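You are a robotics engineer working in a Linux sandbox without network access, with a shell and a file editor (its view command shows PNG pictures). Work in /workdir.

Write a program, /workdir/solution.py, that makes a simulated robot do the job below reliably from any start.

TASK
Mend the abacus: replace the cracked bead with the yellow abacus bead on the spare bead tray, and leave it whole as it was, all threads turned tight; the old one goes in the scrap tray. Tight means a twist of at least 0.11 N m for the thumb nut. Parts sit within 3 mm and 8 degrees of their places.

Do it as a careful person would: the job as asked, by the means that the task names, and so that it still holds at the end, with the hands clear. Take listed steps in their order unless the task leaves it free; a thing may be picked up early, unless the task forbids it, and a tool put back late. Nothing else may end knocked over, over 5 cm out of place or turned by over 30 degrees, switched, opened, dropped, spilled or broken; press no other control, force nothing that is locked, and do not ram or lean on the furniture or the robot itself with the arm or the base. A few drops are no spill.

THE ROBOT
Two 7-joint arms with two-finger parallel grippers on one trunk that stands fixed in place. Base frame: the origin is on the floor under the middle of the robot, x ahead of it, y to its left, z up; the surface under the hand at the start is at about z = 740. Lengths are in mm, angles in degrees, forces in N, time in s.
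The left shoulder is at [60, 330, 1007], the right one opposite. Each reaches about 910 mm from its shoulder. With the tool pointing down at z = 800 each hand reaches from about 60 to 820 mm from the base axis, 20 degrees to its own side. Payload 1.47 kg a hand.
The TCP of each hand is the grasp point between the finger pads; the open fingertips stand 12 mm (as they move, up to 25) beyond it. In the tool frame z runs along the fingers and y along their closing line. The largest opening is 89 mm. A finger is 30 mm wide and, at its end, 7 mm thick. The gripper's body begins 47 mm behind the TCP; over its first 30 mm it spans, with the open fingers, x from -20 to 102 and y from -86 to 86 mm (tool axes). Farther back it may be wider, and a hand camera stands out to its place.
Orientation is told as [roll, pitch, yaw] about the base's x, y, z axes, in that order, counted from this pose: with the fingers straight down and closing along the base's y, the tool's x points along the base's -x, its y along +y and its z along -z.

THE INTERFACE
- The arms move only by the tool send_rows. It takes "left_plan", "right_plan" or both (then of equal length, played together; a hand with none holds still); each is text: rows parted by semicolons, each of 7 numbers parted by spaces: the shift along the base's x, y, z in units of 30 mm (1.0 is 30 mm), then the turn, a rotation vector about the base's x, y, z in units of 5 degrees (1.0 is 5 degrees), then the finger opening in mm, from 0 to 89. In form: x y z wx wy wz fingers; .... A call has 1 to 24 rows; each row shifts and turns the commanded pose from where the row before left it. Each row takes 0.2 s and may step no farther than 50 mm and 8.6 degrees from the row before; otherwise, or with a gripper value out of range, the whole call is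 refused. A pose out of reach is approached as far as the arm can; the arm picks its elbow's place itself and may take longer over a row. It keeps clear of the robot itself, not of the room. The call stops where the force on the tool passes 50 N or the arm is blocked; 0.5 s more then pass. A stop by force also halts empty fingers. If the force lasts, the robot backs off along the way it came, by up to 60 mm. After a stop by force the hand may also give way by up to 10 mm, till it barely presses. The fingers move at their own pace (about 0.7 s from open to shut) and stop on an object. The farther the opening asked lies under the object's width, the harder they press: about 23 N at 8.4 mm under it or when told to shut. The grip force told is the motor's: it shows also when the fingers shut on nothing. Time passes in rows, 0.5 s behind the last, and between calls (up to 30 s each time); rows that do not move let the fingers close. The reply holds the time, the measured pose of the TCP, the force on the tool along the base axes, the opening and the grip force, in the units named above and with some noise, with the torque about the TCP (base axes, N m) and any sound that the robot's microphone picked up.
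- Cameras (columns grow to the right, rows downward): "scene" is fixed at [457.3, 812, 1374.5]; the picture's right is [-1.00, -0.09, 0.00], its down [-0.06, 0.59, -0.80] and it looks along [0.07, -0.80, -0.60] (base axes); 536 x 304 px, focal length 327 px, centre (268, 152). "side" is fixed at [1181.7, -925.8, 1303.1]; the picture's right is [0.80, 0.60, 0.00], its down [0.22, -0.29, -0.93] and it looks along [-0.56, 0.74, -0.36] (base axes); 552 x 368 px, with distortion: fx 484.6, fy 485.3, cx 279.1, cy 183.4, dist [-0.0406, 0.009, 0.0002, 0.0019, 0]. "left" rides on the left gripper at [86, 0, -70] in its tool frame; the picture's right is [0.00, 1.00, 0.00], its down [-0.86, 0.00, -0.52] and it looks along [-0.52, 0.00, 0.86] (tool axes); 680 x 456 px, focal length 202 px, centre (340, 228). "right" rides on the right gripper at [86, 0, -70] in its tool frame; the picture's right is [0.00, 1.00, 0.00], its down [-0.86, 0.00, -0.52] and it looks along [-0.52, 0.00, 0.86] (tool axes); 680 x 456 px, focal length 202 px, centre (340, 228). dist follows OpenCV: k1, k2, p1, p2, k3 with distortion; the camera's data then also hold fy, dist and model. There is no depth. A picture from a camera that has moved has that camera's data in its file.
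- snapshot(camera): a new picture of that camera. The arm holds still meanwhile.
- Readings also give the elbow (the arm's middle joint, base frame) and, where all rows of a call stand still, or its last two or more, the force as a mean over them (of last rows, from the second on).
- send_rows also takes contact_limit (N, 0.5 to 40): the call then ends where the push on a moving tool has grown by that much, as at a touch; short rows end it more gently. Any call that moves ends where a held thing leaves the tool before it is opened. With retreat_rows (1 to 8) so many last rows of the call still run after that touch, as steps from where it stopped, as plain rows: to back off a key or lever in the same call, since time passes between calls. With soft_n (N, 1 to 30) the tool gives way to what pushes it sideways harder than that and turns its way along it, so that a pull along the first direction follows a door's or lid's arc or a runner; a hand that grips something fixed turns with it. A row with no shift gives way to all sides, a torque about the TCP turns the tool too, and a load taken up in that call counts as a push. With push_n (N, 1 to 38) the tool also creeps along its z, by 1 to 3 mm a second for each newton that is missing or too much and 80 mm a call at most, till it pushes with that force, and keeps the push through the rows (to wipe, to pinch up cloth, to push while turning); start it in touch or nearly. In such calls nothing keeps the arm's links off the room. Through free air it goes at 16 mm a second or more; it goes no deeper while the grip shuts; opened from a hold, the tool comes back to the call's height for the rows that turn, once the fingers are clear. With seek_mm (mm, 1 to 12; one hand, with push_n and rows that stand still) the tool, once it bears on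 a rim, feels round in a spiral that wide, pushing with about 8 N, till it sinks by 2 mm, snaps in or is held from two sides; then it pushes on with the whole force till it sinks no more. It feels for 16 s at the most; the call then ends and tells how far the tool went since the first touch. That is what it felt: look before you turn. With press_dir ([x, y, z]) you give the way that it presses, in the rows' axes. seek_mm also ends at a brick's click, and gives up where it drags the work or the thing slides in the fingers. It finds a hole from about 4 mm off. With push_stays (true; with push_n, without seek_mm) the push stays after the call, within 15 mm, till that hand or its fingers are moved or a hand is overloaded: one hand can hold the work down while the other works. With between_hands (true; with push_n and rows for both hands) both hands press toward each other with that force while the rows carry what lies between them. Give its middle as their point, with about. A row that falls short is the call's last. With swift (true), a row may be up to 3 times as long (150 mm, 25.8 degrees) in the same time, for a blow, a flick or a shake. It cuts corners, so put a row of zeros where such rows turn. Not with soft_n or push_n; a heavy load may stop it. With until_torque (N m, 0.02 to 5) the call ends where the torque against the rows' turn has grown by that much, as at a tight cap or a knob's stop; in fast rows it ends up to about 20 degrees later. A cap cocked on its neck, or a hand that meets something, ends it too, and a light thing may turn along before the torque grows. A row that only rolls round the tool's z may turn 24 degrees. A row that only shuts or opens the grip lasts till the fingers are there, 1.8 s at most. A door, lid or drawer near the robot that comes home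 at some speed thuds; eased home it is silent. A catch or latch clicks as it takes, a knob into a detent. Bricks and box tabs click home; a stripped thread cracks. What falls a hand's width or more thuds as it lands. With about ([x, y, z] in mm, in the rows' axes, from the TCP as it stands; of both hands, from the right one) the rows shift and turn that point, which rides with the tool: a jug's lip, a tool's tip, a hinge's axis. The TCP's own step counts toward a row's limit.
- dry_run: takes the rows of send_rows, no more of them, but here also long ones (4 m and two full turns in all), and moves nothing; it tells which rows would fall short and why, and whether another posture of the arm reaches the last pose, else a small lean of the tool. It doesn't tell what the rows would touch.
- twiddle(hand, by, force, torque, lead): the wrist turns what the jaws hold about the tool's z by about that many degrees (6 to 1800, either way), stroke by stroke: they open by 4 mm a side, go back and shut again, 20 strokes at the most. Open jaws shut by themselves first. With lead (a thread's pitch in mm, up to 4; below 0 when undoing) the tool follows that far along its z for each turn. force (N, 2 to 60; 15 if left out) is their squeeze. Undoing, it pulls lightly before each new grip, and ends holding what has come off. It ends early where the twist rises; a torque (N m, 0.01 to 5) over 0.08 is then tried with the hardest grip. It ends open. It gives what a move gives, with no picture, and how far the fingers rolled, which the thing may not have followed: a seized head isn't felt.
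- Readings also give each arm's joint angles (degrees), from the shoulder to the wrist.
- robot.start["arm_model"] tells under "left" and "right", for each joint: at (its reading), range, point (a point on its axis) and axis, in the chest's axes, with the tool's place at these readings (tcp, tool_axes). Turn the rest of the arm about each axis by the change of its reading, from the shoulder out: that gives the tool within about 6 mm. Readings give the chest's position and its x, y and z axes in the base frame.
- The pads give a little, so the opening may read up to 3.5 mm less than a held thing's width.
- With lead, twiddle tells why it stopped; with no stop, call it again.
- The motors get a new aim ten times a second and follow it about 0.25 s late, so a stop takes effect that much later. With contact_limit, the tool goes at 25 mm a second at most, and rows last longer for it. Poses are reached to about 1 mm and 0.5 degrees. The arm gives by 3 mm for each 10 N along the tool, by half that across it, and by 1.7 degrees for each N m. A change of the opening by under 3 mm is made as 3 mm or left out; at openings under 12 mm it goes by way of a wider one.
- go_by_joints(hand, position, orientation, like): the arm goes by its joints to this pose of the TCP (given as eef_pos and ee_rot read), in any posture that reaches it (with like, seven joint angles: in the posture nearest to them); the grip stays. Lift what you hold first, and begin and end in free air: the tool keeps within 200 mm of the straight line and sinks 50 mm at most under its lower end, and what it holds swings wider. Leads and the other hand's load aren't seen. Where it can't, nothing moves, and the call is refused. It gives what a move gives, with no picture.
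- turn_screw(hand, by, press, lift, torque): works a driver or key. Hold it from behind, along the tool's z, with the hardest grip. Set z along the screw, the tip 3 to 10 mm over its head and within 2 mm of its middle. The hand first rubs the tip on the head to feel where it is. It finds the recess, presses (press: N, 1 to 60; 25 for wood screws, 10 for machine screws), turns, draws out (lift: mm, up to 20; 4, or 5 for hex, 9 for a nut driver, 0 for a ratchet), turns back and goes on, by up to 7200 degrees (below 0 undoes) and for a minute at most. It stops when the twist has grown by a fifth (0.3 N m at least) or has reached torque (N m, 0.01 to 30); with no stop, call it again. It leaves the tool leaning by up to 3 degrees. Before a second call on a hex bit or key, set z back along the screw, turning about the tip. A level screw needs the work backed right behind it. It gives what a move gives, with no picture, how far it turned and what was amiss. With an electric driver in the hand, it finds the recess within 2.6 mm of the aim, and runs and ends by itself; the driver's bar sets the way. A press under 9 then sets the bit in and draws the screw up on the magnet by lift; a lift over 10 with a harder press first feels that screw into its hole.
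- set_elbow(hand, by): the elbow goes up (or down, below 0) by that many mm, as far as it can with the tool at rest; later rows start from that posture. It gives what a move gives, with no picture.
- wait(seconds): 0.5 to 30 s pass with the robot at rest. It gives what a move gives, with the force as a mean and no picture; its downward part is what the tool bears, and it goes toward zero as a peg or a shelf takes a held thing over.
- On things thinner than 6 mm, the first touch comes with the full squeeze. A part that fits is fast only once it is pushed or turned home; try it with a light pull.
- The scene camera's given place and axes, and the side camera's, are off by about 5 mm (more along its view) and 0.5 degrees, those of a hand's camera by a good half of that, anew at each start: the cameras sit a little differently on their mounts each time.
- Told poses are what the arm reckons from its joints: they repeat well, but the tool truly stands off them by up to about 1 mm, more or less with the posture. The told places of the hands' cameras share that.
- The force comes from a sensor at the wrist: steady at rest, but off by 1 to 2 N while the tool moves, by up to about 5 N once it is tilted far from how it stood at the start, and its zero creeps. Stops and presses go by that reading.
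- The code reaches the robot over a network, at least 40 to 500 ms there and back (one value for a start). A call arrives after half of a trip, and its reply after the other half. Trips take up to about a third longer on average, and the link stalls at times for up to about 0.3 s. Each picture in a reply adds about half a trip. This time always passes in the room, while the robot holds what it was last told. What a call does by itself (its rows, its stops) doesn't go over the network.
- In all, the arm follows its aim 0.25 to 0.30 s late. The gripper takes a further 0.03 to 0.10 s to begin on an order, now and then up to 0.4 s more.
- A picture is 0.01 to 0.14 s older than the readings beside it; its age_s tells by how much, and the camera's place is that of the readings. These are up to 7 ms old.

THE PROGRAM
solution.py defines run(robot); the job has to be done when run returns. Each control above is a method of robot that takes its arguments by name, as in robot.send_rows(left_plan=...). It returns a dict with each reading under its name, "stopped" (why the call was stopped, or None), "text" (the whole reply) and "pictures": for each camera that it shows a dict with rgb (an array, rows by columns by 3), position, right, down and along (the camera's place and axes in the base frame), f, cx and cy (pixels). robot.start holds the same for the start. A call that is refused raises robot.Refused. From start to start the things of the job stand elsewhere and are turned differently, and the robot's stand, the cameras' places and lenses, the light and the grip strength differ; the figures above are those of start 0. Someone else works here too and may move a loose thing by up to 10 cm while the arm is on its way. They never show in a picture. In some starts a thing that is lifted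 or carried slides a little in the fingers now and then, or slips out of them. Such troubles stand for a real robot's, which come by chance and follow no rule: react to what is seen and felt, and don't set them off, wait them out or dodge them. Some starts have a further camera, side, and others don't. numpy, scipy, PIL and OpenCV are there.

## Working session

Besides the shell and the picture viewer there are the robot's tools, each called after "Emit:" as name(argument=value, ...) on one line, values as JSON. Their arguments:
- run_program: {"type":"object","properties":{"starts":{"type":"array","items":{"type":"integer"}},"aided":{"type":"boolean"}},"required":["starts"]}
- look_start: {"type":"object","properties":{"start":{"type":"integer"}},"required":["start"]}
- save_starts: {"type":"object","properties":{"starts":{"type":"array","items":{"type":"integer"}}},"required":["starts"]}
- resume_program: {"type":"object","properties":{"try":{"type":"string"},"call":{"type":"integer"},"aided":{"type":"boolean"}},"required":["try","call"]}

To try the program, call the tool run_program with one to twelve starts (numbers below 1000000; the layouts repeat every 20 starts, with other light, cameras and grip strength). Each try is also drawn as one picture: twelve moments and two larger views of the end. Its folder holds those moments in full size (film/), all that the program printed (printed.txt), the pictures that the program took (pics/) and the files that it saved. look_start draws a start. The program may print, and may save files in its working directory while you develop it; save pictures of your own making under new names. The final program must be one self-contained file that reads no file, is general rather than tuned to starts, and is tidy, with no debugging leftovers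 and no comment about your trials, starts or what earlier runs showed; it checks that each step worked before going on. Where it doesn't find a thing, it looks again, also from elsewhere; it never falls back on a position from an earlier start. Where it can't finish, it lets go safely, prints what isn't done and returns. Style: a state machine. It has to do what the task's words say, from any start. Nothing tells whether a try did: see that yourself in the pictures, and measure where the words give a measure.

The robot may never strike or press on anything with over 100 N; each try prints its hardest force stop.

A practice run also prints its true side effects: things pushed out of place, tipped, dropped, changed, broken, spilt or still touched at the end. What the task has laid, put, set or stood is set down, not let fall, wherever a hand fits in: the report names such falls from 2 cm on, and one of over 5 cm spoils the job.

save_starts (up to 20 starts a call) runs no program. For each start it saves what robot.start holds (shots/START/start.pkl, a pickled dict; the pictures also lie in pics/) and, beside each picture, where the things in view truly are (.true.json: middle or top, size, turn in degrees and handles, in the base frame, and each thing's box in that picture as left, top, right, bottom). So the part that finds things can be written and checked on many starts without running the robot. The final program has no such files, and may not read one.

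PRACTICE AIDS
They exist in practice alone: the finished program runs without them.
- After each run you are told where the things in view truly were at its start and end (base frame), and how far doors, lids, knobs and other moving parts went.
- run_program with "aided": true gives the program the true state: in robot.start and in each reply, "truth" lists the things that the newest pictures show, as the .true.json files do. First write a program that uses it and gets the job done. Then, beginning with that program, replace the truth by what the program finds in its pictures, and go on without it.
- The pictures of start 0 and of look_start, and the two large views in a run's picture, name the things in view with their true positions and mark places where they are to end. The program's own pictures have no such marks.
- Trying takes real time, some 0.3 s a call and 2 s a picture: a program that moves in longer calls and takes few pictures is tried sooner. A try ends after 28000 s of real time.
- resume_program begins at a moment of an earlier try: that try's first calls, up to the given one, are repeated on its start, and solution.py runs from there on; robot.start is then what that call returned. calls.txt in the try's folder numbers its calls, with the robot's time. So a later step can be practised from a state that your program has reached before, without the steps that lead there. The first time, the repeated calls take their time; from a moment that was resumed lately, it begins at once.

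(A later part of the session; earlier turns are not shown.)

```bash
cd /workdir && sed -n 1290,1730p solution.py
```

```text
                      room.inland(outline, places) - 20)


def free_spot(bench, arms, part, room, least):
    """A place near the abacus where the first arm can set the part down and all can take it up, or None."""
    places, middle = Grid((250, 900), (-750, 950), 12.0).points(TABLE).reshape(-1, 3), np.zeros((1, 3))
    places = places[(room.clearance(middle, places) > 20) & (room.inland(middle, places) > 30)]
    headings, costs = np.arange(-135.0, 136.0, 15.0), []
    for arm in arms:
        away = places - SHOULDERS[arm.side]
        cost = np.full((len(headings), len(places)), np.inf)
        for row, heading in zip(cost, headings):
            wound = np.abs(heading - bearing(away.T))
            stretch = np.min([spare_reach(arm.side, part.tcp(places + station * towards(heading), heading) + 60 * UP,
                                          heading, part.tilt) for station in part.stations], axis=0)
            usable = (wound < 100 - part.tilt) & (stretch > 35) & (np.hypot(*away.T[:2]) > 350 + 3 * part.tilt)
            if usable.any():
                clearance = spot_clearance(part, room, places[usable], heading)
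                strain = wound[usable] / 10 + np.maximum(110 - stretch[usable], 0) / 5
                row[usable] = np.where(clearance > least, strain - 3 * np.minimum(clearance, 20), np.inf)
        costs.append(cost)
    total = costs[0] + sum(cost.min(axis=0) for cost in costs[1:]) \
        + np.linalg.norm(places - bench.abacus.p, axis=1) / 8 - np.minimum(room.inland(middle, places), 160) / 5
    if not np.isfinite(total).any():
        return None
    heading, place = np.unravel_index(total.argmin(), total.shape)
    return Pose.upright(places[place], headings[heading] - 90)


def tool_for(part, foot, heading):
    """The TCP, heading and tilt that stand the held part upright at foot, turned as that heading means it to be."""
    up = part.in_hand.R[:, 2]
    tilt = np.degrees(np.arctan2(up[0], -up[2]))
    heading += wrap(heading - 90 - Pose(foot, tool_axes(heading, tilt) @ part.in_hand.R).yaw, 180)
    return foot - tool_axes(heading, tilt) @ part.in_hand.p, heading, tilt


def free_shift(bench, cost_of):
    """The cheapest shift of the abacus that ends on free table; cost_of prices an array of shifts."""
    shifts = Grid.around(np.zeros(2), 160, 4.0).points(0.0).reshape(-1, 3)
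    base = box_corners((-40, 0, 40), np.linspace(-110, 110, 12), (0,)) @ bench.abacus.R.T
    room, places = bench.room(abacus=False), bench.abacus.p + shifts
    cost = np.where((room.clearance(base, places) > 6) & (room.inland(base, places) > 3), cost_of(shifts), np.inf)
    return shifts[cost.argmin()] if np.isfinite(cost).any() else None


# ---------------------------------------------------------------- the job

class State(Enum):
    (PLAN, FIND_ABACUS, SURVEY, SHIFT_ABACUS, UNSCREW, TAKE_OFF, PARK, PERCH, SCRAP, LOCATE, UNHOOK, PICK_UP,
     STAND_UP, PUT_ON, SCREW_DOWN, PUT_BACK, CHECK, RECOVER, GIVE_UP, DONE) = range(20)


STROKE = 2 * WRIST_RANGE
MOST_STROKES = 14
THREAD_ANGLE = 360 * THREAD_LENGTH
TIGHT_TWIST = 0.18
LEAST_BITE = 6.5
TOPPLED_TILTS, TIPPING_TILT = (-12.0, 0.0, 25.0), 60.0
ATTEMPTS = 7


class Job:
    """The state machine.  Each state is the method of its name and returns the next; a Setback leads to RECOVER."""

    def __init__(self, robot):
        self.link = Link(robot)
        self.arms = [Arm(self.link, side) for side in SHOULDERS]
        self.bench = Bench()
        self.start_views = [View(picture) for picture in robot.start['pictures'].values()]
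        self.arm = self.part = None
        self.abacus_lost = True
        self.undone = 0.0          # how far the nut is turned back from its seat
        self.tight = True
        self.fetched = np.zeros(3)
        self.visits = Counter()
        self.attempt = 0           # how often the present state has been entered for the present part

    def run(self):
        state = State.PLAN
        while state is not State.DONE:
            self.visits[state, self.part] += 1
            self.attempt = self.visits[state, self.part]
            if state is not State.PLAN and self.attempt > ATTEMPTS * (3 if state is State.RECOVER else 1):
                state = State.GIVE_UP
            try:
                state = getattr(self, state.name.lower())()
            except Setback as setback:
                self.note(state, setback)
                state = State.RECOVER

    def note(self, state, setback):
        print(f'{state.name.lower()}: {setback}')
        if isinstance(setback, Slipped) and self.bench.held:
            self.lose(self.bench.held)

    # ------------------------------------------------------------ states

    def plan(self):
        """Choose the next step from where the parts are."""
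        bench = self.bench
        self.part = bench.held
        if self.abacus_lost:
            return State.FIND_ABACUS
        if self.part and self.part.lean:
            return State.STAND_UP
        if self.part and bench.cracked.place is not Place.ABACUS and self.delivers(self.arm, self.part):
            return State.SCRAP if self.part is bench.cracked else State.PUT_ON
        if self.part:
            fresh = self.part in bench.reds and self.visits[State.PERCH, self.part] < 2
            return State.PERCH if fresh else State.PARK
        if bench.scrap_tray is None or bench.spare.pose is None:
            return State.SURVEY
        if bench.at(Place.UNKNOWN):
            self.part = bench.at(Place.UNKNOWN)[0]
            return State.LOCATE
        if self.hemmed_in:
            return State.SHIFT_ABACUS
        if bench.cracked.place is Place.ABACUS:
            self.part = bench.at(Place.ABACUS)[0]
            if self.part is not bench.nut:
                return State.TAKE_OFF
            return State.UNSCREW if any(map(self.serves_all, self.arms)) else State.SHIFT_ABACUS
        for self.part in [bench.cracked, bench.spare] + bench.upper_parts[::-1]:
            if self.part.place is Place.TABLE:
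                return State.PICK_UP
        if not self.tight:
            return State.SCREW_DOWN
        return State.PUT_BACK if self.fetched.any() else State.CHECK

    def find_abacus(self):
        """Go and look closely wherever the abacus may be; a held bar would hide it from straight above."""
        self.take_over(self.arm or self.arms[0])
        arm = self.arm
        for rough in self.abacus_guesses():
            if self.start_views:
                arm.square_up(rough.p)
                self.start_views = None
            facing = arm.facing(rough.p)
            aside = 110 * arm.outward * towards(facing + 90) * isinstance(self.bench.held, Bar)
            if self.bench.measure_abacus(arm.look_from(at_height(rough.p + aside, 1040), facing, 15), rough):
                self.abacus_lost = False
                return State.PLAN
        raise Setback('the abacus is not to be seen')

    def survey(self):
        """Chart the table, and find the scrap tray and the spare bead."""
        for arm in self.arms:
            if self.use(arm):
                self.look_around()
            if self.bench.scrap_tray is not None and self.bench.spare.pose is not None:
                return State.PLAN
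        raise Setback(f'the {"scrap tray" if self.bench.scrap_tray is None else "spare bead"} is not to be seen')

    def shift_abacus(self):
        """Bring an abacus that stands too far off within reach, or move it away from a bar that lies hard by it."""
        bench = self.bench
        ends = np.array([part.tcp(bench.seat(part, CLEAR_OF_RODS), 0) for part in bench.upper_parts])

        def cost_of(shifts):
            stretch = np.max([spare_reach(arm.side, ends + shifts[:, None]).min(axis=1) for arm in self.arms], axis=0)
            usable = (stretch > REACH_MARGIN + 8) & ~bench.hems_in(shifts, margin=14)
            return np.where(usable, np.linalg.norm(shifts, axis=1), np.inf)

        shift = free_shift(bench, cost_of)
        if shift is None:
            raise Setback('there is no room for the abacus within reach')
        self.carry_abacus(shift)
        return State.PLAN

    def put_back(self):
        shift = free_shift(self.bench, lambda shifts: np.linalg.norm(shifts + self.fetched, axis=1))
        if shift is not None and np.linalg.norm(shift) > 5:
            self.carry_abacus(-self.fetched if np.linalg.norm(shift + self.fetched) < 8 else shift)
        self.fetched = np.zeros(3)
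        return State.PLAN

    def unscrew(self):
        nut = self.bench.nut
        self.use(self.choose(self.serves_all))
        arm = self.arm
        self.keep_spots()
        self.grip_on_abacus(nut, arm.facing(self.bench.abacus.p) - WRIST_RANGE)
        self.tight, resting, strokes = False, arm.pose.p, 0
        while not (self.undone > THREAD_ANGLE / 2 and self.nut_lifts()):
            if strokes == MOST_STROKES:
                raise Setback('the nut does not come off')
            if strokes:
                self.regrip_nut(-STROKE)
            guard = {'until_torque': 0.08} if self.undone == THREAD_ANGLE else {}
            if arm.roll(STROKE, push_n=3, **guard):
                raise Setback('the hand was stopped while undoing the nut')
            self.wind_nut(STROKE)
            arm.relax()
            resting, strokes = arm.pose.p, strokes + 1
        self.lift_off(nut, Pose.upright(self.bench.seat(nut), arm.heading - 90), resting)
        return State.PLAN

    def take_off(self):
        bench, part = self.bench, self.part
        fitting = self.serves_all if part in bench.upper_parts else lambda arm: self.delivers(arm, part)
        self.use(self.choose(lambda arm: self.serves(arm, part), fitting))
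        self.grip_on_abacus(part, seat_heading(bench, self.arm, part))
        part.turn = min(part.turns, key=lambda angle: abs(wrap(self.arm.heading - bench.abacus.yaw - angle)))
        self.lift_off(part, Pose.upright(bench.seat(part), self.arm.heading - 90), self.arm.pose.p)
        self.check_bite(part, bench.seat(part), Place.ABACUS)
        return State.PLAN

    def park(self):
        """Set the held part down on free table: to keep it, or to pass it to the other arm."""
        bench, part, arm = self.bench, self.part, self.arm
        passing = bench.cracked.place is not Place.ABACUS and not self.delivers(arm, part)
        arms = [arm] + [other for other in self.arms if passing and other is not arm and self.attempt <= ATTEMPTS]
        for _ in range(4):
            if part.spot is None or not arm.reaches(part.tcp(part.spot.p, part.spot.yaw + 90) + 60 * UP,
                                                    part.spot.yaw + 90, part.tilt):
                part.spot = self.find_spot(arms, part, bench.room(part))
            heading = arm.unwound(part.spot.yaw + 90, part.spot.p)
            self.watch(arm.look_over(part.spot.p, heading, part.tilt))
            foot, part.spot = part.spot.p, None
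            if spot_clearance(part, bench.room(part), foot[None], heading)[0] > self.least_clearance - 4:
                self.set_down(part, foot, heading)
                return State.PLAN
        raise Setback(f'no free place for the {part.name} holds good')

    def perch(self):
        """Set the held red bead on the parked rail, if that can be done."""
        bench, part, arm, rail = self.bench, self.part, self.arm, self.bench.rail
        foot = lambda: rail.pose([0, rail.stations[bench.reds.index(part)], BAR_HEIGHT])
        heading = table_heading(arm, part, Pose(foot(), rail.pose.R), bench.room(part))
        if heading is not None:
            view = self.watch(arm.look_over(foot(), heading, 0))
            if bench.measure_lying(rail, [view], 6):
                self.set_down(part, foot(), heading)
        return State.PLAN

    def scrap(self):
        bench, part = self.bench, self.part
        self.find_scrap_tray()
        heading = self.scrap_heading(self.arm)
        if heading is None:
            return State.PLAN
        self.set_down(part, bench.scrap_tray + TRAY_FLOOR * UP, heading)
        self.check_scrap()
        return State.PLAN

    def locate(self):
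        """Look for a part that is not where it was: on its seat, round the last place known, then everywhere."""
        bench, part = self.bench, self.part
        vacant, part.lean = part is not bench.cracked or bench.spare.place is not Place.ABACUS, 0
        if vacant and apart(part.pose.p, bench.seat(part)) < 120:
            if isinstance(part, Bar) and bench.on_tips(part, self.arm.look()):
                return State.UNHOOK
            if self.seated(part):
                part.place = Place.ABACUS
                return State.PLAN
        self.arm.fingers(89)
        for view in self.views_of(part.pose.p):
            if bench.sight(part, view, view.camera.p, 1.2 * (view.camera.p[2] - TABLE), fallen=True):
                part.spot = None
                return State.PLAN
        raise Setback(f'the {part.name} is not to be seen')

    def unhook(self):
        """Take a bar that hangs on the tips of the rods as it is; on the table it will settle flat."""
        bench, part = self.bench, self.part
        self.use(self.choose(lambda arm: self.serves(arm, part)))
        arm, heading = self.arm, seat_heading(bench, self.arm, part)
        arm.fingers(part.opening + 6)
        pose = bench.on_tips(part, arm.look_from(at_height(bench.abacus.p, TRAVEL), heading, 0))
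        if pose is None:
            raise Setback(f'the {part.name} no longer hangs on the rods')
        middle = pose(BAR_HEIGHT / 2 * UP)
        arm.move(middle + 45 * UP, heading + wrap(pose.yaw - bench.abacus.yaw))
        if not arm.slide(middle + 15 * UP):
            raise Setback(f'the fingers met something above the {part.name}')
        arm.grasp(part.width + 1.5)
        self.hold(part, pose.nudged([0, 0, 0, 0, 0, heading - 90 - bench.abacus.yaw]), arm.pose.p)
        if not arm.slide(arm.aim.p + 25 * UP):
            raise Setback(f'the {part.name} sticks on its rods')
        return State.PARK

    def pick_up(self):
        """Take a part from the table, with the fingers as far down as they go."""
        bench, part = self.bench, self.part

        def heading_of(arm, least=-np.inf):
            room = bench.room(part, tray=part.pose.p if part is bench.spare else None)
            return table_heading(arm, part, part.pose, room, least)

        for part.toppled_tilt in TOPPLED_TILTS:
            if any(heading_of(arm) is not None for arm in self.arms):
                break
        else:
            part.place = Place.UNKNOWN
            raise Setback(f'the {part.name} lies out of reach')
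        self.use(self.choose(lambda arm: heading_of(arm) is not None,
                             lambda arm: self.attempt < 3 or heading_of(arm, 5) is not None,
                             lambda arm: self.delivers(arm, part)))
        arm = self.arm
        arm.fingers(part.opening)
        aside = (0, 45, -45)[(self.attempt - 1) % 3] * towards(heading_of(arm) + 90)
        overview = arm.look_over(part.pose.p + aside, heading_of(arm), part.tilt)
        if not bench.sight(part, overview, part.pose.p, 125):
            part.place = Place.UNKNOWN
            raise Setback(f'the {part.name} is no longer there')
        bench.chart(overview)
        heading, yaw = heading_of(arm), part.pose.yaw
        if heading is None:
            raise Setback(f'the {part.name} lies out of reach')
        part.approach = heading
        if self.hemmed_in:
            return State.PLAN
        grip = lambda up: (part.tcp(part.pose.p, heading) + up * UP, heading + wrap(part.pose.yaw - yaw), part.tilt)
        arm.travel(*grip(60), gently=bench.in_way(part, part.pose.p, heading))
        close_view, lean = arm.look(), part.lean
        if self.visits[State.LOCATE, part] and bench.sight(part, close_view, part.pose.p, 45, fallen=True):
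            if max(abs(part.lean - lean), abs(wrap(part.pose.yaw - yaw))) > 30:
                raise Setback(f'the {part.name} lies otherwise than it seemed')
        self.look_at_lying(part, [overview, close_view], 8)
        arm.travel(*grip(42), gently=bench.in_way(part, part.pose.p, heading))
        if arm.slide(grip(9)[0]):
            arm.feel(grip(-6)[0], step=2.0)
        if arm.pose.p[2] > part.level + part.shoulder + fingertip(part.width) - LEAST_BITE + abs(part.tilt) / 10:
            raise Setback(f'the fingers met something above the {part.name}')
        arm.move(arm.aim.p + (fingertip(part.width) - fingertip(part.opening) + 0.8) * UP)
        self.look_at_lying(part, [arm.look()], 3, part.close_share if self.attempt < 4 else 0.5)
        arm.grasp(part.width)
        if isinstance(part, Bar) and abs(wrap(arm.heading - 90 - part.pose.yaw)) > 90:
            part.turn = -part.turn
        self.hold(part, Pose.upright(part.pose.p, arm.heading - 90), arm.pose.p)
        arm.move(arm.aim.p + 35 * UP, step=12)
        self.check_bite(part, part.pose.p, Place.TABLE)
        return State.PLAN

    def stand_up(self):
        """Let go of a toppled part on the table with the hand leaning, which tips it towards upright."""
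        part, arm, tipped = self.part, self.arm, copy(self.part)
        tipped.toppled_tilt = TIPPING_TILT
        spot = self.find_spot([arm], tipped, self.bench.room(part))
        arm.travel(at_height(spot.p, TRAVEL), arm.unwound(spot.yaw + 90, spot.p), TIPPING_TILT)
        if not arm.slide(spot.p + 45 * UP) or not arm.feel(spot.p + 12 * UP, step=3.0):
            raise Setback(f'the {part.name} did not touch down')
        self.let_go(part, Place.TABLE)
        self.lose(part)
        arm.square_up(spot.p)
        self.visits[State.PICK_UP, part] = 0
        return State.PLAN

    def put_on(self):
        """Thread the held part onto its rods and let go of it on its seat.  After two misses it is taken up afresh."""
        bench, part, arm = self.bench, self.part, self.arm
        if self.attempt % 3 == 0:
            return State.PARK
        is_nut = part is bench.nut
        heading = arm.facing(bench.abacus.p) + WRIST_RANGE if is_nut else seat_heading(bench, arm, part)
        yaw = bench.abacus.yaw
        over_seat = lambda height: tool_for(part, bench.seat(part, height), heading + wrap(bench.abacus.yaw - yaw))
        point, heading_now, tilt = over_seat(CLEAR_OF_RODS + 18)
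        nearer_side = heading_now + np.copysign(90, wrap(heading_now - arm.facing(point)))
        aside = -60 * towards(heading_now) if part.tilt else 45 * towards(nearer_side)
        self.look_at_abacus(arm.look_from(point + aside, heading_now, tilt))
        arm.move(*over_seat(CLEAR_OF_RODS + 18))
        arm.move(*over_seat(CLEAR_OF_RODS - 2))
        (bench.measure_held if isinstance(part, Bar) else self.look_at_abacus)(arm.look())
        arm.move(*over_seat(CLEAR_OF_RODS - 3))
        self.lower_onto(part, over_seat(part.seat[2])[0][2])
        if is_nut:
            self.start_nut()
        self.let_go(part, Place.ABACUS)
        self.lose(part, bench.seat(part))
        if not self.seated(part):
            raise Setback(f'the {part.name} is not on its seat')
        part.place = Place.ABACUS
        return State.PLAN

    def screw_down(self):
        nut = self.bench.nut
        self.use(self.choose(lambda arm: self.serves(arm, nut)))
        arm = self.arm
        self.grip_on_abacus(nut, arm.facing(self.bench.abacus.p) + WRIST_RANGE)
        for _ in range(MOST_STROKES):
            heading = arm.heading
            stopped = arm.roll(-STROKE, step=23.9 if self.undone > 2.5 * STROKE else 12.5, push_n=3, until_torque=0.08)
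            self.wind_nut(arm.heading - heading)
            if stopped and self.tighten():
                self.wind_nut(-self.undone)
                self.let_go(nut, Place.ABACUS)
                self.tight = self.seated(nut, highest=1.6)
                if not self.tight:
                    raise Setback('the nut binds above the rail')
                return State.PLAN
            arm.relax()
            self.regrip_nut(arm.facing(arm.aim.p) + WRIST_RANGE - arm.heading)
        raise Setback('the nut does not get tight')

    def check(self):
        """Look the finished work over, then clear the hands away."""
        self.part = self.bench.cracked
        self.check_scrap()
        self.arm.rest()
        print('The abacus is mended: the spare bead is on, the nut is tight and the cracked bead is in the scrap tray.')
        return State.DONE

    def recover(self):
        """Get the hand out of whatever it was doing."""
        arm = self.arm
        if not self.bench.held and arm.grip == 0:
            arm.fingers(self.part.seat_opening if self.part else 45)
        arm.aim = arm.pose
        top = TABLE + CLEAR_OF_RODS + 32
        if arm.aim.p[2] < top - 3 and not arm.slide(arm.within_reach(at_height(arm.aim.p, top), arm.heading, arm.tilt)):
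            if self.bench.held and apart(arm.aim.p, self.bench.seat(self.bench.held)) < 25:
                self.let_go(self.bench.held, Place.ABACUS)
            raise Setback('the hand does not come free')
        arm.rise()
        if arm.awkward:
            arm.square_up(arm.aim.p)
        return State.PLAN

    def give_up(self):
        bench = self.bench
        for step in (self.recover, self.set_load_down, self.recover):
            try:
                step()
            except Setback as setback:
                self.note(State.GIVE_UP, setback)
        wanted = {part: Place.SCRAP_TRAY if part is bench.cracked else Place.ABACUS for part in bench.parts}
        left = [f'the {part.name} is not in its place' for part in bench.parts if part.place is not wanted[part]]
        print('Not done:', '; '.join(left + ['the nut is not tight'] * (not self.tight)) or 'the last check')
        return State.DONE

    # ------------------------------------------------------------ which arm

    def serves(self, arm, part):
        return seat_heading(self.bench, arm, part) is not None

    def serves_all(self, arm):
        return all(self.serves(arm, part) for part in self.bench.upper_parts)

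    def scrap_heading(self, arm):
```

```bash
cd /workdir && sed -n 1730,2036p solution.py
```

```text
    def scrap_heading(self, arm):
        bench = self.bench
        room = bench.room(bench.cracked, bench.scrap_tray)
        return table_heading(arm, bench.cracked, Pose(bench.scrap_tray), room, least=3)

    def delivers(self, arm, part):
        return self.scrap_heading(arm) is not None if part is self.bench.cracked else self.serves(arm, part)

    def choose(self, *needs):
        """The arm that meets the needs, the first of which is a must; the one at work if both do."""
        arm = min(self.arms, key=lambda arm: [not need(arm) for need in needs] + [arm is not self.arm])
        if not needs[0](arm):
            raise Setback('neither arm reaches there')
        return arm

    def take_over(self, arm):
        """Make that arm the one at work, with the other out of its way."""
        if arm is not self.arm:
            next(other for other in self.arms if other is not arm).rest()
            self.arm = arm
            if self.bench.abacus is not None:
                arm.square_up(self.bench.abacus.p)

    def use(self, arm):
        """Put that arm to work; the first time, its camera is calibrated and it looks round.  Tells if it was ready."""
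        self.take_over(arm)
        ready = arm.calibrated
        if not ready:
            self.calibrate_camera()
            self.look_around()
        return ready

    # ------------------------------------------------------------ looking

    def calibrate_camera(self):
        arm, bench = self.arm, self.bench
        place, facing = bench.abacus.p, arm.facing(bench.abacus.p)
        views = [arm.look_from(at_height(place, 1040), facing, 15)]
        self.abacus_lost = not bench.measure_abacus(views[0], bench.abacus)
        if self.abacus_lost:
            raise Setback('the abacus has moved')
        views += [arm.look_from(at_height(place, z), facing + swing, tilt)
                  for swing, z, tilt in ((-125, 1000, 0), (-45, 985, 35), (45, 985, 0), (125, 1000, 0))]
        found = calibrate(views, bench.abacus_shape(), bench.abacus)
        if found is None:
            raise Setback('the views of the abacus do not agree')
        (arm.mount, bench.abacus), arm.calibrated = found, True
        for view in views:
            self.take_in(view)

    def look_around(self):
        self.arm.fingers(50)
        for view in self.arm.look_around():
            self.take_in(view)

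    def take_in(self, view):
        bench = self.bench
        if bench.spare.pose is None:
            bench.sight(bench.spare, view, view.camera.p, 1.1 * (view.camera.p[2] - TABLE))
        bench.sight_scrap_tray(view)
        bench.chart(view)

    def abacus_guesses(self):
        """Where it last stood, then what searches of wide views suggest."""
        scene = lambda: View(self.link.call('snapshot', camera='scene')['pictures']['scene'])
        if self.bench.abacus is not None:
            yield self.bench.abacus
        if self.start_views:
            yield from search_abacus(self.start_views)[:2]
        yield from search_abacus([scene(), self.arm.look()])[:2]
        for view in self.arm.look_around():
            yield from search_abacus([scene(), view])[:2]

    def views_of(self, point):
        """Views of a place from several sides, then of the whole table."""
        for swing in (0, -80, 80):
            yield self.arm.look_over(point, self.arm.facing(point) + swing, 20)
        for arm in [self.arm] if self.bench.held else sorted(self.arms, key=lambda arm: arm is not self.arm):
            self.use(arm)
            yield from arm.look_around()

    def watch(self, view):
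        self.bench.measure_held(view)
        self.bench.chart(view)
        return view

    def look_at_abacus(self, view):
        self.bench.measure_held(view)
        self.abacus_lost = not self.bench.measure_abacus(view)
        if self.abacus_lost:
            raise Setback('the abacus has moved')
        return view

    def look_at_lying(self, part, views, reach, least=0.5):
        if not self.bench.measure_lying(part, views, reach, least):
            raise Setback(f'the {part.name} has moved')

    def seated(self, part, highest=None):
        """Whether the part is seen on its seat, from here or from another side."""
        arm, bench = self.arm, self.bench
        foot, heading, tilt = bench.seat(part), arm.heading, arm.tilt
        for swing, lean in ((heading - arm.facing(foot), tilt), (0, 30), (-50, 30), (50, 30)):
            heading = arm.facing(foot) + swing
            view = arm.look_from(at_height(foot, TRAVEL) - 2 * lean * towards(heading), heading, lean)
            height = bench.height_over_seat(part, self.look_at_abacus(view))
            if height is not None and -part.leeway <= height <= (highest or part.leeway):
                return True
        return False

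    def find_scrap_tray(self):
        bench = self.bench
        for view in self.views_of(bench.scrap_tray):
            bench.measure_held(view)
            if bench.sight_scrap_tray(view):
                bench.chart(view)
                return view
        raise Setback('the scrap tray is not to be seen')

    def check_scrap(self):
        bench, part = self.bench, self.bench.cracked
        view = self.find_scrap_tray()
        if not bench.sight(part, view, bench.scrap_tray, 125):
            part.place = Place.UNKNOWN
            raise Setback('the cracked bead is not to be seen in the scrap tray')
        if part.place is not Place.SCRAP_TRAY:
            raise Setback('the cracked bead lies beside the scrap tray')

    # ------------------------------------------------------------ handling

    @property
    def hemmed_in(self):
        """Whether the abacus has to make way for the hand; that is tried three times."""
        return self.bench.hems_in() and self.visits[State.SHIFT_ABACUS, None] < 3

    @property
    def least_clearance(self):
        """How much free table a part needs round it; each attempt asks for less, and giving up for none."""
        return np.interp(self.attempt, (1, 2, ATTEMPTS, ATTEMPTS + 1), (8, 8, -6, -99))

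    def find_spot(self, arms, part, room):
        """A place to set the part down; if the chart shows none, the table is looked over for the next attempt."""
        spot = free_spot(self.bench, arms, part, room, self.least_clearance)
        if spot is None:
            for view in self.arm.look_around():
                self.watch(view)
            raise Setback(f'there is no room to set the {part.name} down')
        return spot

    def keep_spots(self):
        """Share the free table out among the parts before any comes off, the long ones first."""
        bench = self.bench
        for part in (bench.rail, bench.beam, bench.nut):
            if part.spot is None and part.place is Place.ABACUS:
                part.spot = self.find_spot([self.arm], part, bench.room(part))

    def grip_on_abacus(self, part, heading):
        arm, bench = self.arm, self.bench
        arm.fingers(part.seat_opening)
        yaw = bench.abacus.yaw

        def grip(height):
            return part.tcp(bench.seat(part, height), heading), heading + wrap(bench.abacus.yaw - yaw), part.tilt

        above = max(CLEAR_OF_RODS, part.seat[2] + 25)
        self.look_at_abacus(arm.look_from(grip(above + 20)[0] - 2 * part.tilt * towards(heading), heading, part.tilt))
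        near = min(above, part.seat[2] + 45)
        arm.move(arm.within_reach(*grip(above)), *grip(above)[1:])
        if near < above and arm.feel(grip(near)[0]):
            raise Setback(f'the hand met something above the {part.name}')
        self.look_at_abacus(arm.look())
        arm.move(arm.within_reach(*grip(near - 2)), *grip(near)[1:])
        if not arm.slide(grip(None)[0]) and arm.pose.p[2] > grip(None)[0][2] + 2:
            raise Setback(f'the fingers met something above the {part.name}')
        self.look_at_abacus(arm.look())
        arm.grasp(part.width)

    def hold(self, part, pose, tcp):
        """Note the part as held; it stood at pose when the TCP was at that point."""
        part.in_hand, part.place = Pose(tcp, self.arm.pose.R).inverse() * pose, Place.HAND
        part.in_hand.p[1], part.approach = 0.0, None

    def lose(self, part, point=None):
        pose = self.arm.pose * part.in_hand
        part.pose = Pose.upright(at_height(pose.p if point is None else point, TABLE), pose.yaw)
        part.place = Place.UNKNOWN

    def lift_off(self, part, pose, tcp):
        self.hold(part, pose, tcp)
        if not self.arm.slide(at_height(self.arm.aim.p, tcp[2] + CLEAR_OF_RODS - part.seat[2])):
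            raise Setback(f'the {part.name} sticks on its rods')

    def check_bite(self, part, foot, place):
        """Look at the part just lifted from there; if it has slid far down the fingers, put it back."""
        self.bench.measure_held(self.arm.look())
        if part.bite < LEAST_BITE and self.attempt < 4:
            self.lower_onto(part, tool_for(part, foot, self.arm.heading)[0][2])
            self.let_go(part, place)
            raise Setback(f'the {part.name} slid in the fingers')

    def let_go(self, part, place):
        arm = self.arm
        pose = arm.pose * part.in_hand
        part.pose, part.place = Pose.upright(pose.p, pose.yaw), place
        arm.fingers(part.seat_opening if place is Place.ABACUS else part.opening)
        arm.aim = Pose(arm.pose.p, arm.aim.R)
        if not arm.slide(arm.aim.p + 22 * UP):
            raise Setback(f'the fingers do not come free of the {part.name}')
        arm.rise(TABLE + CLEAR_OF_RODS + 30)

    def set_down(self, part, foot, heading):
        arm = self.arm
        point, heading, tilt = tool_for(part, foot, heading)
        arm.travel(point + 45 * UP, heading, tilt, gently=self.bench.in_way(part, foot, heading))
        if not arm.slide(at_height(point, max(point[2], TABLE + fingertip(part.width)) + 9)):
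            raise Setback(f'something is in the way of the {part.name}')
        if not arm.feel(point - 14 * UP, step=2.5):
            raise Setback(f'the {part.name} did not touch down')
        self.let_go(part, Place.TABLE)
        part.pose.p[2] = foot[2]

    def set_load_down(self):
        self.part = self.bench.held
        if self.part:
            self.park()

    def lower_onto(self, part, level):
        """Lower the held part till it rests with the TCP at about that level, slowly past the tips of the rods."""
        arm = self.arm
        above = lambda: arm.pose.p[2] - level
        for goal, step, catches in ((max(RAIL_SEAT - part.seat[2], 4), 2.0, 4), (4, 4.5, 3), (-8, 1.5, 2)):
            while above() > goal + 1.5 and arm.feel(at_height(arm.aim.p, level + goal), step=step):
                if above() < (2 if catches else 6):
                    return
                if not catches:
                    raise Setback(f'the {part.name} stopped {above():.0f} mm short')
                arm.ease_down()
                catches -= 1
        raise Setback(f'the {part.name} did not come to rest')

    def wind_nut(self, angle):
        self.undone = np.clip(self.undone + angle, 0.0, THREAD_ANGLE)
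        self.bench.nut.seat[2] = NUT_SEAT + self.undone / 360

    def nut_lifts(self):
        """Whether the gripped nut follows a light pull; one that should be free is coaxed past a rub."""
        arm, resting = self.arm, self.arm.pose.p
        if not arm.feel(resting + 8 * UP, 2.5, 1.5):
            return True
        return (arm.pose.p[2] > resting[2] + 1.4 or self.undone == THREAD_ANGLE) and arm.slide(resting + 8 * UP)

    def start_nut(self):
        """Give the nut its first turn, and make sure that the thread has caught it."""
        self.arm.roll(-STROKE, push_n=3)
        self.arm.relax()
        self.wind_nut(-STROKE)
        if self.nut_lifts():
            self.wind_nut(STROKE)
            raise Setback('the thread has not caught the nut')

    def regrip_nut(self, angle):
        """Open, turn the empty hand, and grip the nut again at its present height."""
        arm, nut = self.arm, self.bench.nut
        arm.fingers(nut.width + 11)
        if arm.roll(angle, rise=self.bench.seat(nut)[2] + nut.grip_height + 1 - arm.pose.p[2]):
            raise Setback('the open fingers met something at the nut')
        zero = arm.read('wrist_torque')[2]
        arm.grasp(nut.width)
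        return zero

    def tighten(self):
        """Turn the seated nut on in small steps; tells whether the twist reached and held its mark."""
        arm = self.arm
        zero = self.regrip_nut(30 * round((arm.facing(arm.aim.p) + 30 - arm.heading) / 30) or 30)
        twist = lambda: arm.read('wrist_torque')[2] - zero
        for count in range(16):
            arm.roll(-2.0, push_n=5)
            if count == 3 and twist() < 0.05:
                break
            if twist() > TIGHT_TWIST:
                self.link.call('wait', seconds=0.5)
                if twist() > TIGHT_TWIST - 0.03:
                    return True
        return False

    def carry_abacus(self, shift):
        """Lift the whole abacus a little and set it down shifted."""
        bench, handle = self.bench, self.bench.handle
        places = [bench.seat(handle, CLEAR_OF_RODS + 30) + offset for offset in (0, shift)]
        self.use(self.choose(lambda arm: all(arm.reaches(place, arm.facing(place), handle.tilt) for place in places)))
        arm = self.arm
        self.grip_on_abacus(handle, arm.facing(bench.abacus.p))
        start, before = arm.aim.p, bench.abacus
        try:
            arm.move(start + 10 * UP, step=3)
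            if arm.feel(start + shift + 10 * UP, limit=4):
                raise Setback('the abacus met something')
            arm.feel(start + shift - 6 * UP, limit=5.5, step=1.5)
        finally:
            bench.abacus = before.shifted(at_height(arm.pose.p - start, 0))
            self.fetched = self.fetched + bench.abacus.p - before.p
        arm.fingers(handle.seat_opening)
        arm.slide(arm.aim.p + 25 * UP)
        self.look_at_abacus(arm.look())


def run(robot):
    Job(robot).run()
```

```bash
cd /workdir && cat src/d_parts.py src/f_bench.py; sed -n 1,36p src/g_plan.py
```

```text
# ---------------------------------------------------------------- the parts

TRAY_FLOOR = 4.0


class Place(Enum):
    ABACUS, HAND, TABLE, SCRAP_TRAY, UNKNOWN = range(5)


class Part:
    """A loose part.  Its frame has the origin in the middle of its foot; the fingers close along its x."""
    upright_tilt, toppled_tilt = 0.0, 0.0
    leans, middle = (0,), 0.0  # how far from upright a fall may leave it, and the height of its widest piece
    turns = (90.0, -90.0)      # the hand's headings against the abacus with which it can be gripped there
    leeway = 3.0               # how far above or below its seat a picture may show it
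    least_share = 0.68         # how much of its edges a search has to find
    close_share = 0.55         # and how much a close look at its place
    stations = (0.0,)          # where along it the hand has to fit when it lies on the table

    def __init__(self, name, shape, colour, y, z, place=Place.ABACUS):
        self.name, self.colour, self.place = name, colour, place
        self.shapes, self.lean = {lean: toppled(shape, self.middle, lean) for lean in self.leans}, 0
        self.seat = np.array([0.0, y, z])
        self.pose = None      # where it was last known to lie
        self.in_hand = None   # its pose in the tool frame
        self.spot = None      # the place on the table that is kept for it
        self.turn = None      # the one of its turns that puts it back the way round that it was
        self.approach = None  # the heading that is chosen for taking it from the table

    @property
    def shape(self):
        return self.shapes[self.lean]

    @property
    def tilt(self):
        """How the hand leans to grip it."""
        return self.toppled_tilt if self.lean else self.upright_tilt

    @property
    def on_side(self):
        return 0 < self.lean < 180

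    @property
    def swing(self):
        """How far its turn about the vertical is searched."""
        return 15.0 if self.on_side else 0.0

    @property
    def seat_opening(self):
        return self.opening

    @property
    def approaches(self):
        return [heading for heading, _ in self.headings(self.pose)] if self.approach is None else [self.approach]

    @property
    def level(self):
        """The height of what it lies on."""
        return TABLE + TRAY_FLOOR if self.pose is None else self.pose.p[2]

    @property
    def bite(self):
        """How far it could slide down before it left the fingertips."""
        return (fingertip(self.width) - self.in_hand(self.shoulder * UP)[2]) / np.cos(np.radians(self.tilt))

    def on_seat(self):
        return [solid.moved(Pose(self.seat)) for solid in self.shapes[0]]

    def tcp(self, foot, heading):
        """Where the TCP has to be to grip it."""
        return foot + (30 * UP - np.copysign(4.6, self.tilt) * towards(heading) if self.tilt else self.grip_height * UP)

    def hand_around(self, heading):
        """The open hand's points, from the part's foot."""
        return np.vstack([Pose(self.tcp(station * towards(heading), heading), tool_axes(heading, self.tilt))(
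            hand_points(self.opening)) for station in self.stations])

    def outline(self, pose):
        """The room that it takes on the table."""
        return pose(circle(24, 0, 0, 12))

    def headings(self, pose):
        """The headings with which it can be taken from the table, and what speaks against each."""
        if self.on_side:
            return [(pose.yaw + 90, 0), (pose.yaw - 90, 30)]
        return [(heading, 0) for heading in np.arange(-180.0, 180.0, 15.0)]


class Nut(Part):
    width, shoulder, opening, grip_height = 27.6, NUT_HEIGHT, 44.0, 31.0
    leans, middle = (0, 68, 90, 180), 19.0

    def search(self, view, grid, covers):
        return search_round(view, grid, covers, self.colour, 14, self.level + 19)


class Bead(Part):
    width, shoulder, opening = 35.0, 12.8, 52.0
    leans, middle = (0, 90), BEAD_HEIGHT / 2

    def search(self, view, grid, covers):
        return search_round(view, grid, covers, self.colour, 18, self.level + 9)


class RedBead(Bead):
    """It is gripped deeply, with the fingertips on either side of the bar that it lies on."""
    grip_height = 19.5

    def search(self, view, grid, covers):
        return [rough for level in (TABLE, TABLE + BAR_HEIGHT)
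                for rough in search_round(view, grid, covers, self.colour, 18, level + 9)]

    def headings(self, pose):
        return Bar.headings(self, pose) if pose.p[2] > TABLE + BAR_HEIGHT / 2 else super().headings(pose)


class LowBead(Bead):
    """It sits so far down its rod that the hand has to lean, with the fingers between the neighbouring beads."""
    upright_tilt, seat_opening, leeway = 35.0, 41.7, 8.0
    turns = (0.0, 180.0)


class Handle(LowBead):
    """What the whole abacus is carried by: its nut or its middle rod."""

    def __init__(self, name, width, z):
        super().__init__(name, nut_shape(), None, 0, z)
        self.width, self.seat_opening = width, width + 16.4


class Bar(Part):
    width, shoulder, opening, grip_height, swing = 28.0, BAR_HEIGHT, 46.0, 26.0, 4.0
    close_share = 0.75

    def search(self, view, grid, covers):
        return search_bar(view, grid, covers, self.colour) + [self.pose]

    def outline(self, pose):
        fingers = box_corners((-32, 32), (min(self.stations) - 15, max(self.stations) + 15), (0,))
        return pose(np.vstack([box_corners((-14, 14), np.linspace(-110, 110, 15), (0,)), fingers]))

    def headings(self, pose):
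        return [(pose.yaw + 90, 0), (pose.yaw - 90, 15)]


class Rail(Bar):
    """While it lies on the table, the red beads are kept on it."""
    stations, least_share = (72.0, 25.0, -25.0), 0.8


# ---------------------------------------------------------------- what is known of the bench

NUT_SEAT, THREAD_LENGTH = RAIL_SEAT + BAR_HEIGHT, 6.5
CLEAR_OF_RODS = THREAD_TIP + 8


class Bench:
    """Where everything is, kept up to date from the pictures."""

    def __init__(self):
        low_seat = BASE_TOP + 3 * BEAD_HEIGHT
        self.nut = Nut('thumb nut', nut_shape(), 'black', 0, NUT_SEAT)
        self.rail = Rail('top rail', bar_shape(3.6, 3.6), 'warm', 0, RAIL_SEAT)
        self.beam = Bar('beam', bar_shape(4.3, 7), 'pale', 0, BEAM_SEAT)
        self.reds = [RedBead(f'{name} red bead', bead_shape('red'), 'red', y, BEAM_SEAT + BAR_HEIGHT)
                     for name, y in (('first', ROD_PITCH), ('second', 0), ('third', -ROD_PITCH))]
        self.cracked = LowBead('cracked bead', bead_shape('yellow'), 'yellow', 0, low_seat)
        self.spare = LowBead('spare bead', bead_shape('yellow'), 'yellow', 0, low_seat, Place.UNKNOWN)
        self.upper_parts = [self.nut, self.rail, *self.reds, self.beam]
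        self.parts = self.upper_parts + [self.cracked, self.spare]
        self.frame, self.bounds = frame_shape(), abacus_bounds()
        self.abacus = self.scrap_tray = None
        self.map = TableMap()

    def at(self, *places):
        return [part for part in self.parts if part.place in places]

    @property
    def held(self):
        return next(iter(self.at(Place.HAND)), None)

    @property
    def handle(self):
        if self.nut.place is Place.ABACUS:
            return Handle(self.nut.name, Nut.width, NUT_SEAT + 12)
        return Handle('middle rod', 6.0, THREAD_TIP - 26)

    def seat(self, part, height=None):
        return self.abacus(part.seat if height is None else at_height(part.seat, height))

    def abacus_shape(self, without=None):
        return self.frame + [solid for part in self.at(Place.ABACUS) if part is not without for solid in part.on_seat()]

    def load(self, view):
        return [(part.shape, view.tool * part.in_hand) for part in self.at(Place.HAND)]

    def lying(self, without=None):
        return [(part.shape, part.pose) for part in self.at(Place.TABLE, Place.SCRAP_TRAY) if part is not without]

    def covers(self, view, without=None):
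        return [(self.bounds, self.abacus)] + self.load(view) + self.lying(without)

    def chart(self, view):
        self.map.update(view, self.abacus, [(self.bounds, self.abacus)] + self.load(view), self.lying())

    def room(self, part=None, tray=None, abacus=True):
        """The free space for that part, with the places kept for the others taken."""
        outlines = [other.outline(other.pose if other.place is Place.TABLE else other.spot) for other in self.parts
                    if other is not part and (other.place is Place.TABLE or other.spot is not None)]
        if tray is None and self.scrap_tray is not None:
            outlines.append(self.scrap_tray + circle(60, 0, 0, 12))
        return self.map.room(self.abacus if abacus else None, outlines, tray)

    def in_way(self, part, feet, heading, margin=12.0):
        """For each of these places of a part, whether the hand that grips it there comes that near the abacus."""
        hand = part.hand_around(heading)
        x, y, z = self.abacus.inverse()(feet[..., None, :] + hand[hand[:, 2] < CLEAR_OF_RODS]).T
        return (np.maximum(abs(x) - np.where(z > BASE_TOP + 6, 20, 40), abs(y) - 110) < margin).any(axis=0)

    def hems_in(self, shifts=np.zeros(3), margin=3.0):
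        """For each shift of the abacus, whether it would leave the hand no room at a bar on the table."""
        return np.any([np.all([self.in_way(bar, bar.pose.p - shifts, way, margin) for way in bar.approaches], axis=0)
                       for bar in (self.rail, self.beam) if bar.place is Place.TABLE], axis=0)

    def measure_abacus(self, view, rough=None):
        """Bring the abacus's pose up to date; tells whether the view shows it near the place expected."""
        shapes = [self.abacus_shape()]
        shapes += [shapes[0] + part.on_seat() for part in self.at(Place.UNKNOWN) if part.pose is not None]
        expected = rough or self.abacus
        on_table = lambda pose: Pose.upright(at_height(pose.p, TABLE), pose.yaw)
        start, covers, calibrated = on_table(expected), self.load(view), view.mount.any()
        for searches in ([] if rough else [[(4, 2)]]) + [[(25, 7), (6, 2)]]:
            for shape in shapes:
                pose = start
                for reach, swing in searches:
                    pose = capture([view], shape, pose, reach, swing, covers)
                pose, share = fit([view], shape, pose, (5, 5, 1, 0, 0, 3) if calibrated else UNCALIBRATED, covers)
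                if share > 0.6:
                    self.abacus = pose if calibrated else on_table(pose)
                    return True
        return False

    def measure_held(self, view):
        """Bring the held part's pose in the hand up to date; any change but a slide downward has to show clearly."""
        part = self.held
        if part is None:
            return
        pose, doubt = view.tool * part.in_hand, (1, 2 if part.tilt else 0.5, 4, 1 + part.swing, 0, part.swing / 4)
        found = fit([view], part.shape, pose, doubt)
        for enough, reach, axes in ((0.8, 10, (2, 3)), (0.6, 5, (1, 2, 3)), (0.6, 12, (1, 2, 3))):
            if found[1] < enough:
                rough = capture([view], part.shape, pose, reach, part.swing * reach / 5, axes=axes)
                other = fit([view], part.shape, rough, doubt)
                found = other if other[1] > found[1] + 0.1 else found
        unlikely = np.linalg.norm((found[0].p - pose.p).clip(min=(-np.inf, -np.inf, 0)))
        if found[1] > np.interp(unlikely, (1.5, 4), (0.45, 0.62)):
            part.in_hand = view.tool.inverse() * found[0]

    def refine(self, part, views, pose, reach):
        """The exact pose of a part that lies near that one, and how well the last view shows it.
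        Its height can only be told from more than one view."""
        covers = self.covers(views[-1], without=part)
        pose = capture(views[-1:], part.shape, pose, reach, part.swing, covers)
        pose, _ = fit(views, part.shape, pose, (3, 3, 5 if views[1:] else 0.5, 0, 0, part.swing), covers)
        return pose, support(views[-1:], part.shape, pose, covers)

    def measure_lying(self, part, views, reach, least=0.5):
        """Bring a lying part's pose up to date; tells whether the last view shows it near the place expected."""
        ray, found = part.pose.p - views[0].camera.p, (None, 0.0)
        for lift in (0, -12, 12, 24) if views[1:] else (0,):
            if found[1] < 0.7 and part.level + lift > TABLE - 5:
                other = self.refine(part, views, part.pose.shifted(ray * lift / ray[2]), reach)
                found = other if other[1] > found[1] else found
        if found[1] > least:
            part.pose = found[0]
        return found[1] > least

    def stances(self, part, view, rough, leans):
        """For each way in which the part may lie near that pose: how well the view shows it, its lean and its pose."""
        kept, options = part.lean, []
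        for part.lean in leans:
            for yaw in range(0, 360, 30) if part.on_side else (0,):
                pose, share = self.refine(part, [view], rough.nudged([0, 0, 0, 0, 0, yaw]), 6)
                options.append((share - 0.08 * (part.lean != kept), part.lean, pose))
        part.lean = kept
        return options

    def sight(self, part, view, centre, reach, fallen=False):
        """Look for a part round that point; tells whether it was found.  The spare is first known by its white tray."""
        yaw, covers, found = part.pose.yaw if part.pose else 0.0, self.covers(view, without=part), []
        for rough in part.search(view, Grid.around(centre, reach, 2.0), covers):
            level = part.level if part.pose is None or apart(rough.p, part.pose.p) < 10 else TABLE
            rough = Pose.upright(at_height(rough.p, level), yaw + wrap(rough.yaw - yaw, 180) * isinstance(part, Bar))
            options = self.stances(part, view, self.perched(part, rough), part.leans if fallen else [part.lean])
            share, lean, pose = max(options, key=itemgetter(0))
            ground = pose(circle(29, 0, 0))
            white = sample(view.colour('pale'), view.project(ground[view.shows(ground, covers)]))
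            near = any(spare_reach(side, pose.p + 30 * UP, bearing(pose.p - shoulder), 35) > 0
                       for side, shoulder in SHOULDERS.items())
            whole = view.inside(view.project(ground)).all()
            on_tray = share > 0.75 and white.sum() > 0.65 * max(len(white), 12)
            if near and whole and (share > part.least_share if part.pose else on_tray):
                found.append((share - apart(pose.p, centre) / 5000, lean, pose))
        if found:
            _, part.lean, part.pose = max(found, key=itemgetter(0))
            scrapped = part is self.cracked and apart(part.pose.p, self.scrap_tray) < 55
            part.place = Place.SCRAP_TRAY if scrapped else Place.TABLE
        return bool(found)

    def perched(self, part, pose):
        """That pose; but a red bead seen over the parked rail lies on it, and counts as turned like it."""
        rail = self.rail
        if part in self.reds and rail.place is Place.TABLE and all(abs(rail.pose.inverse()(pose.p)[:2]) < (14, 110)):
            return Pose(at_height(pose.p, rail.level + BAR_HEIGHT), rail.pose.R)
        return pose

    def sight_scrap_tray(self, view):
        found = search_scrap_tray(view, [(self.bounds, self.abacus)] + self.load(view))
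        if found is not None:
            self.scrap_tray = found
        return found is not None

    def on_tips(self, bar, view):
        """The pose of a bar that has caught on the tips of the rods, or None."""
        roughs = [capture([view], bar.shape, Pose(self.seat(bar, z), self.abacus.R @ turn([0, roll, 0])), 8, 6,
                          axes=(0, 2, 5)) for z in (ROD_TIP, THREAD_TIP) for roll in range(-30, 31, 15)]
        pose, share = max((fit([view], bar.shape, rough, (4, 4, 5, 4, 10, 4)) for rough in roughs), key=itemgetter(1))
        return pose if share > bar.close_share and pose.p[2] > TABLE + RAIL_SEAT + 2 * bar.leeway else None

    def height_over_seat(self, part, view):
        """How far above its seat the view shows the part, or None if it is not there."""
        covers = [(self.abacus_shape(without=part), self.abacus)]
        heights = np.arange(-15, 11) * part.leeway / 6
        edge_sets = [Edges(view, part.shape, Pose(self.seat(part) + z * UP, self.abacus.R), 2, covers) for z in heights]
        scores = [edges.nearest(np.zeros(len(edges.points)), 1.0)[1].sum() / max(len(edges.points), 8)
                  for edges in edge_sets]
        best = int(np.argmax(scores))
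        agree = edge_sets[best].agreement()
        return float(heights[best]) if agree.sum() > part.close_share * max(len(agree), 8) else None


# ---------------------------------------------------------------- choosing grips and places

def seat_heading(bench, arm, part):
    """The heading with which that arm serves the part's seat, or None."""
    foot, options = bench.seat(part, CLEAR_OF_RODS), []
    for turn_angle in part.turns:
        heading = arm.unwound(bench.abacus.yaw + turn_angle, foot)
        wound = abs(heading - arm.facing(foot))
        if wound < WRIST_RANGE - 15 - part.tilt and arm.reaches(part.tcp(foot, heading), heading, part.tilt):
            options.append((turn_angle != part.turn, wound, heading))
    return min(options)[2] if options else None


def table_heading(arm, part, pose, room, least=-np.inf):
    """The heading that leaves that arm's hand most room at a part lying there, or None."""
    options = []
    for heading, penalty in part.headings(pose):
        heading = arm.unwound(heading, pose.p)
        wound = abs(heading - arm.facing(pose.p))
        above = part.tcp(pose.p, heading) + 60 * UP
        if wound < WRIST_RANGE - 15 - max(part.tilt, 0) and arm.reaches(above, heading, part.tilt):
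            clearances = room.clearances(part.hand_around(heading), pose.p[None]).clip(max=25)
            if clearances.min() >= least:
                options.append((clearances.min() + clearances[1:].sum() / 2 - wound / 20 - penalty, heading))
    return max(options)[1] if options else None


def spot_clearance(part, room, places, heading):
    outline = part.outline(Pose.upright(np.zeros(3), heading - 90))
    return np.minimum(room.clearance(np.vstack([outline, part.hand_around(heading)]), places),
                      room.inland(outline, places) - 20)


def free_spot(bench, arms, part, room, least):
```

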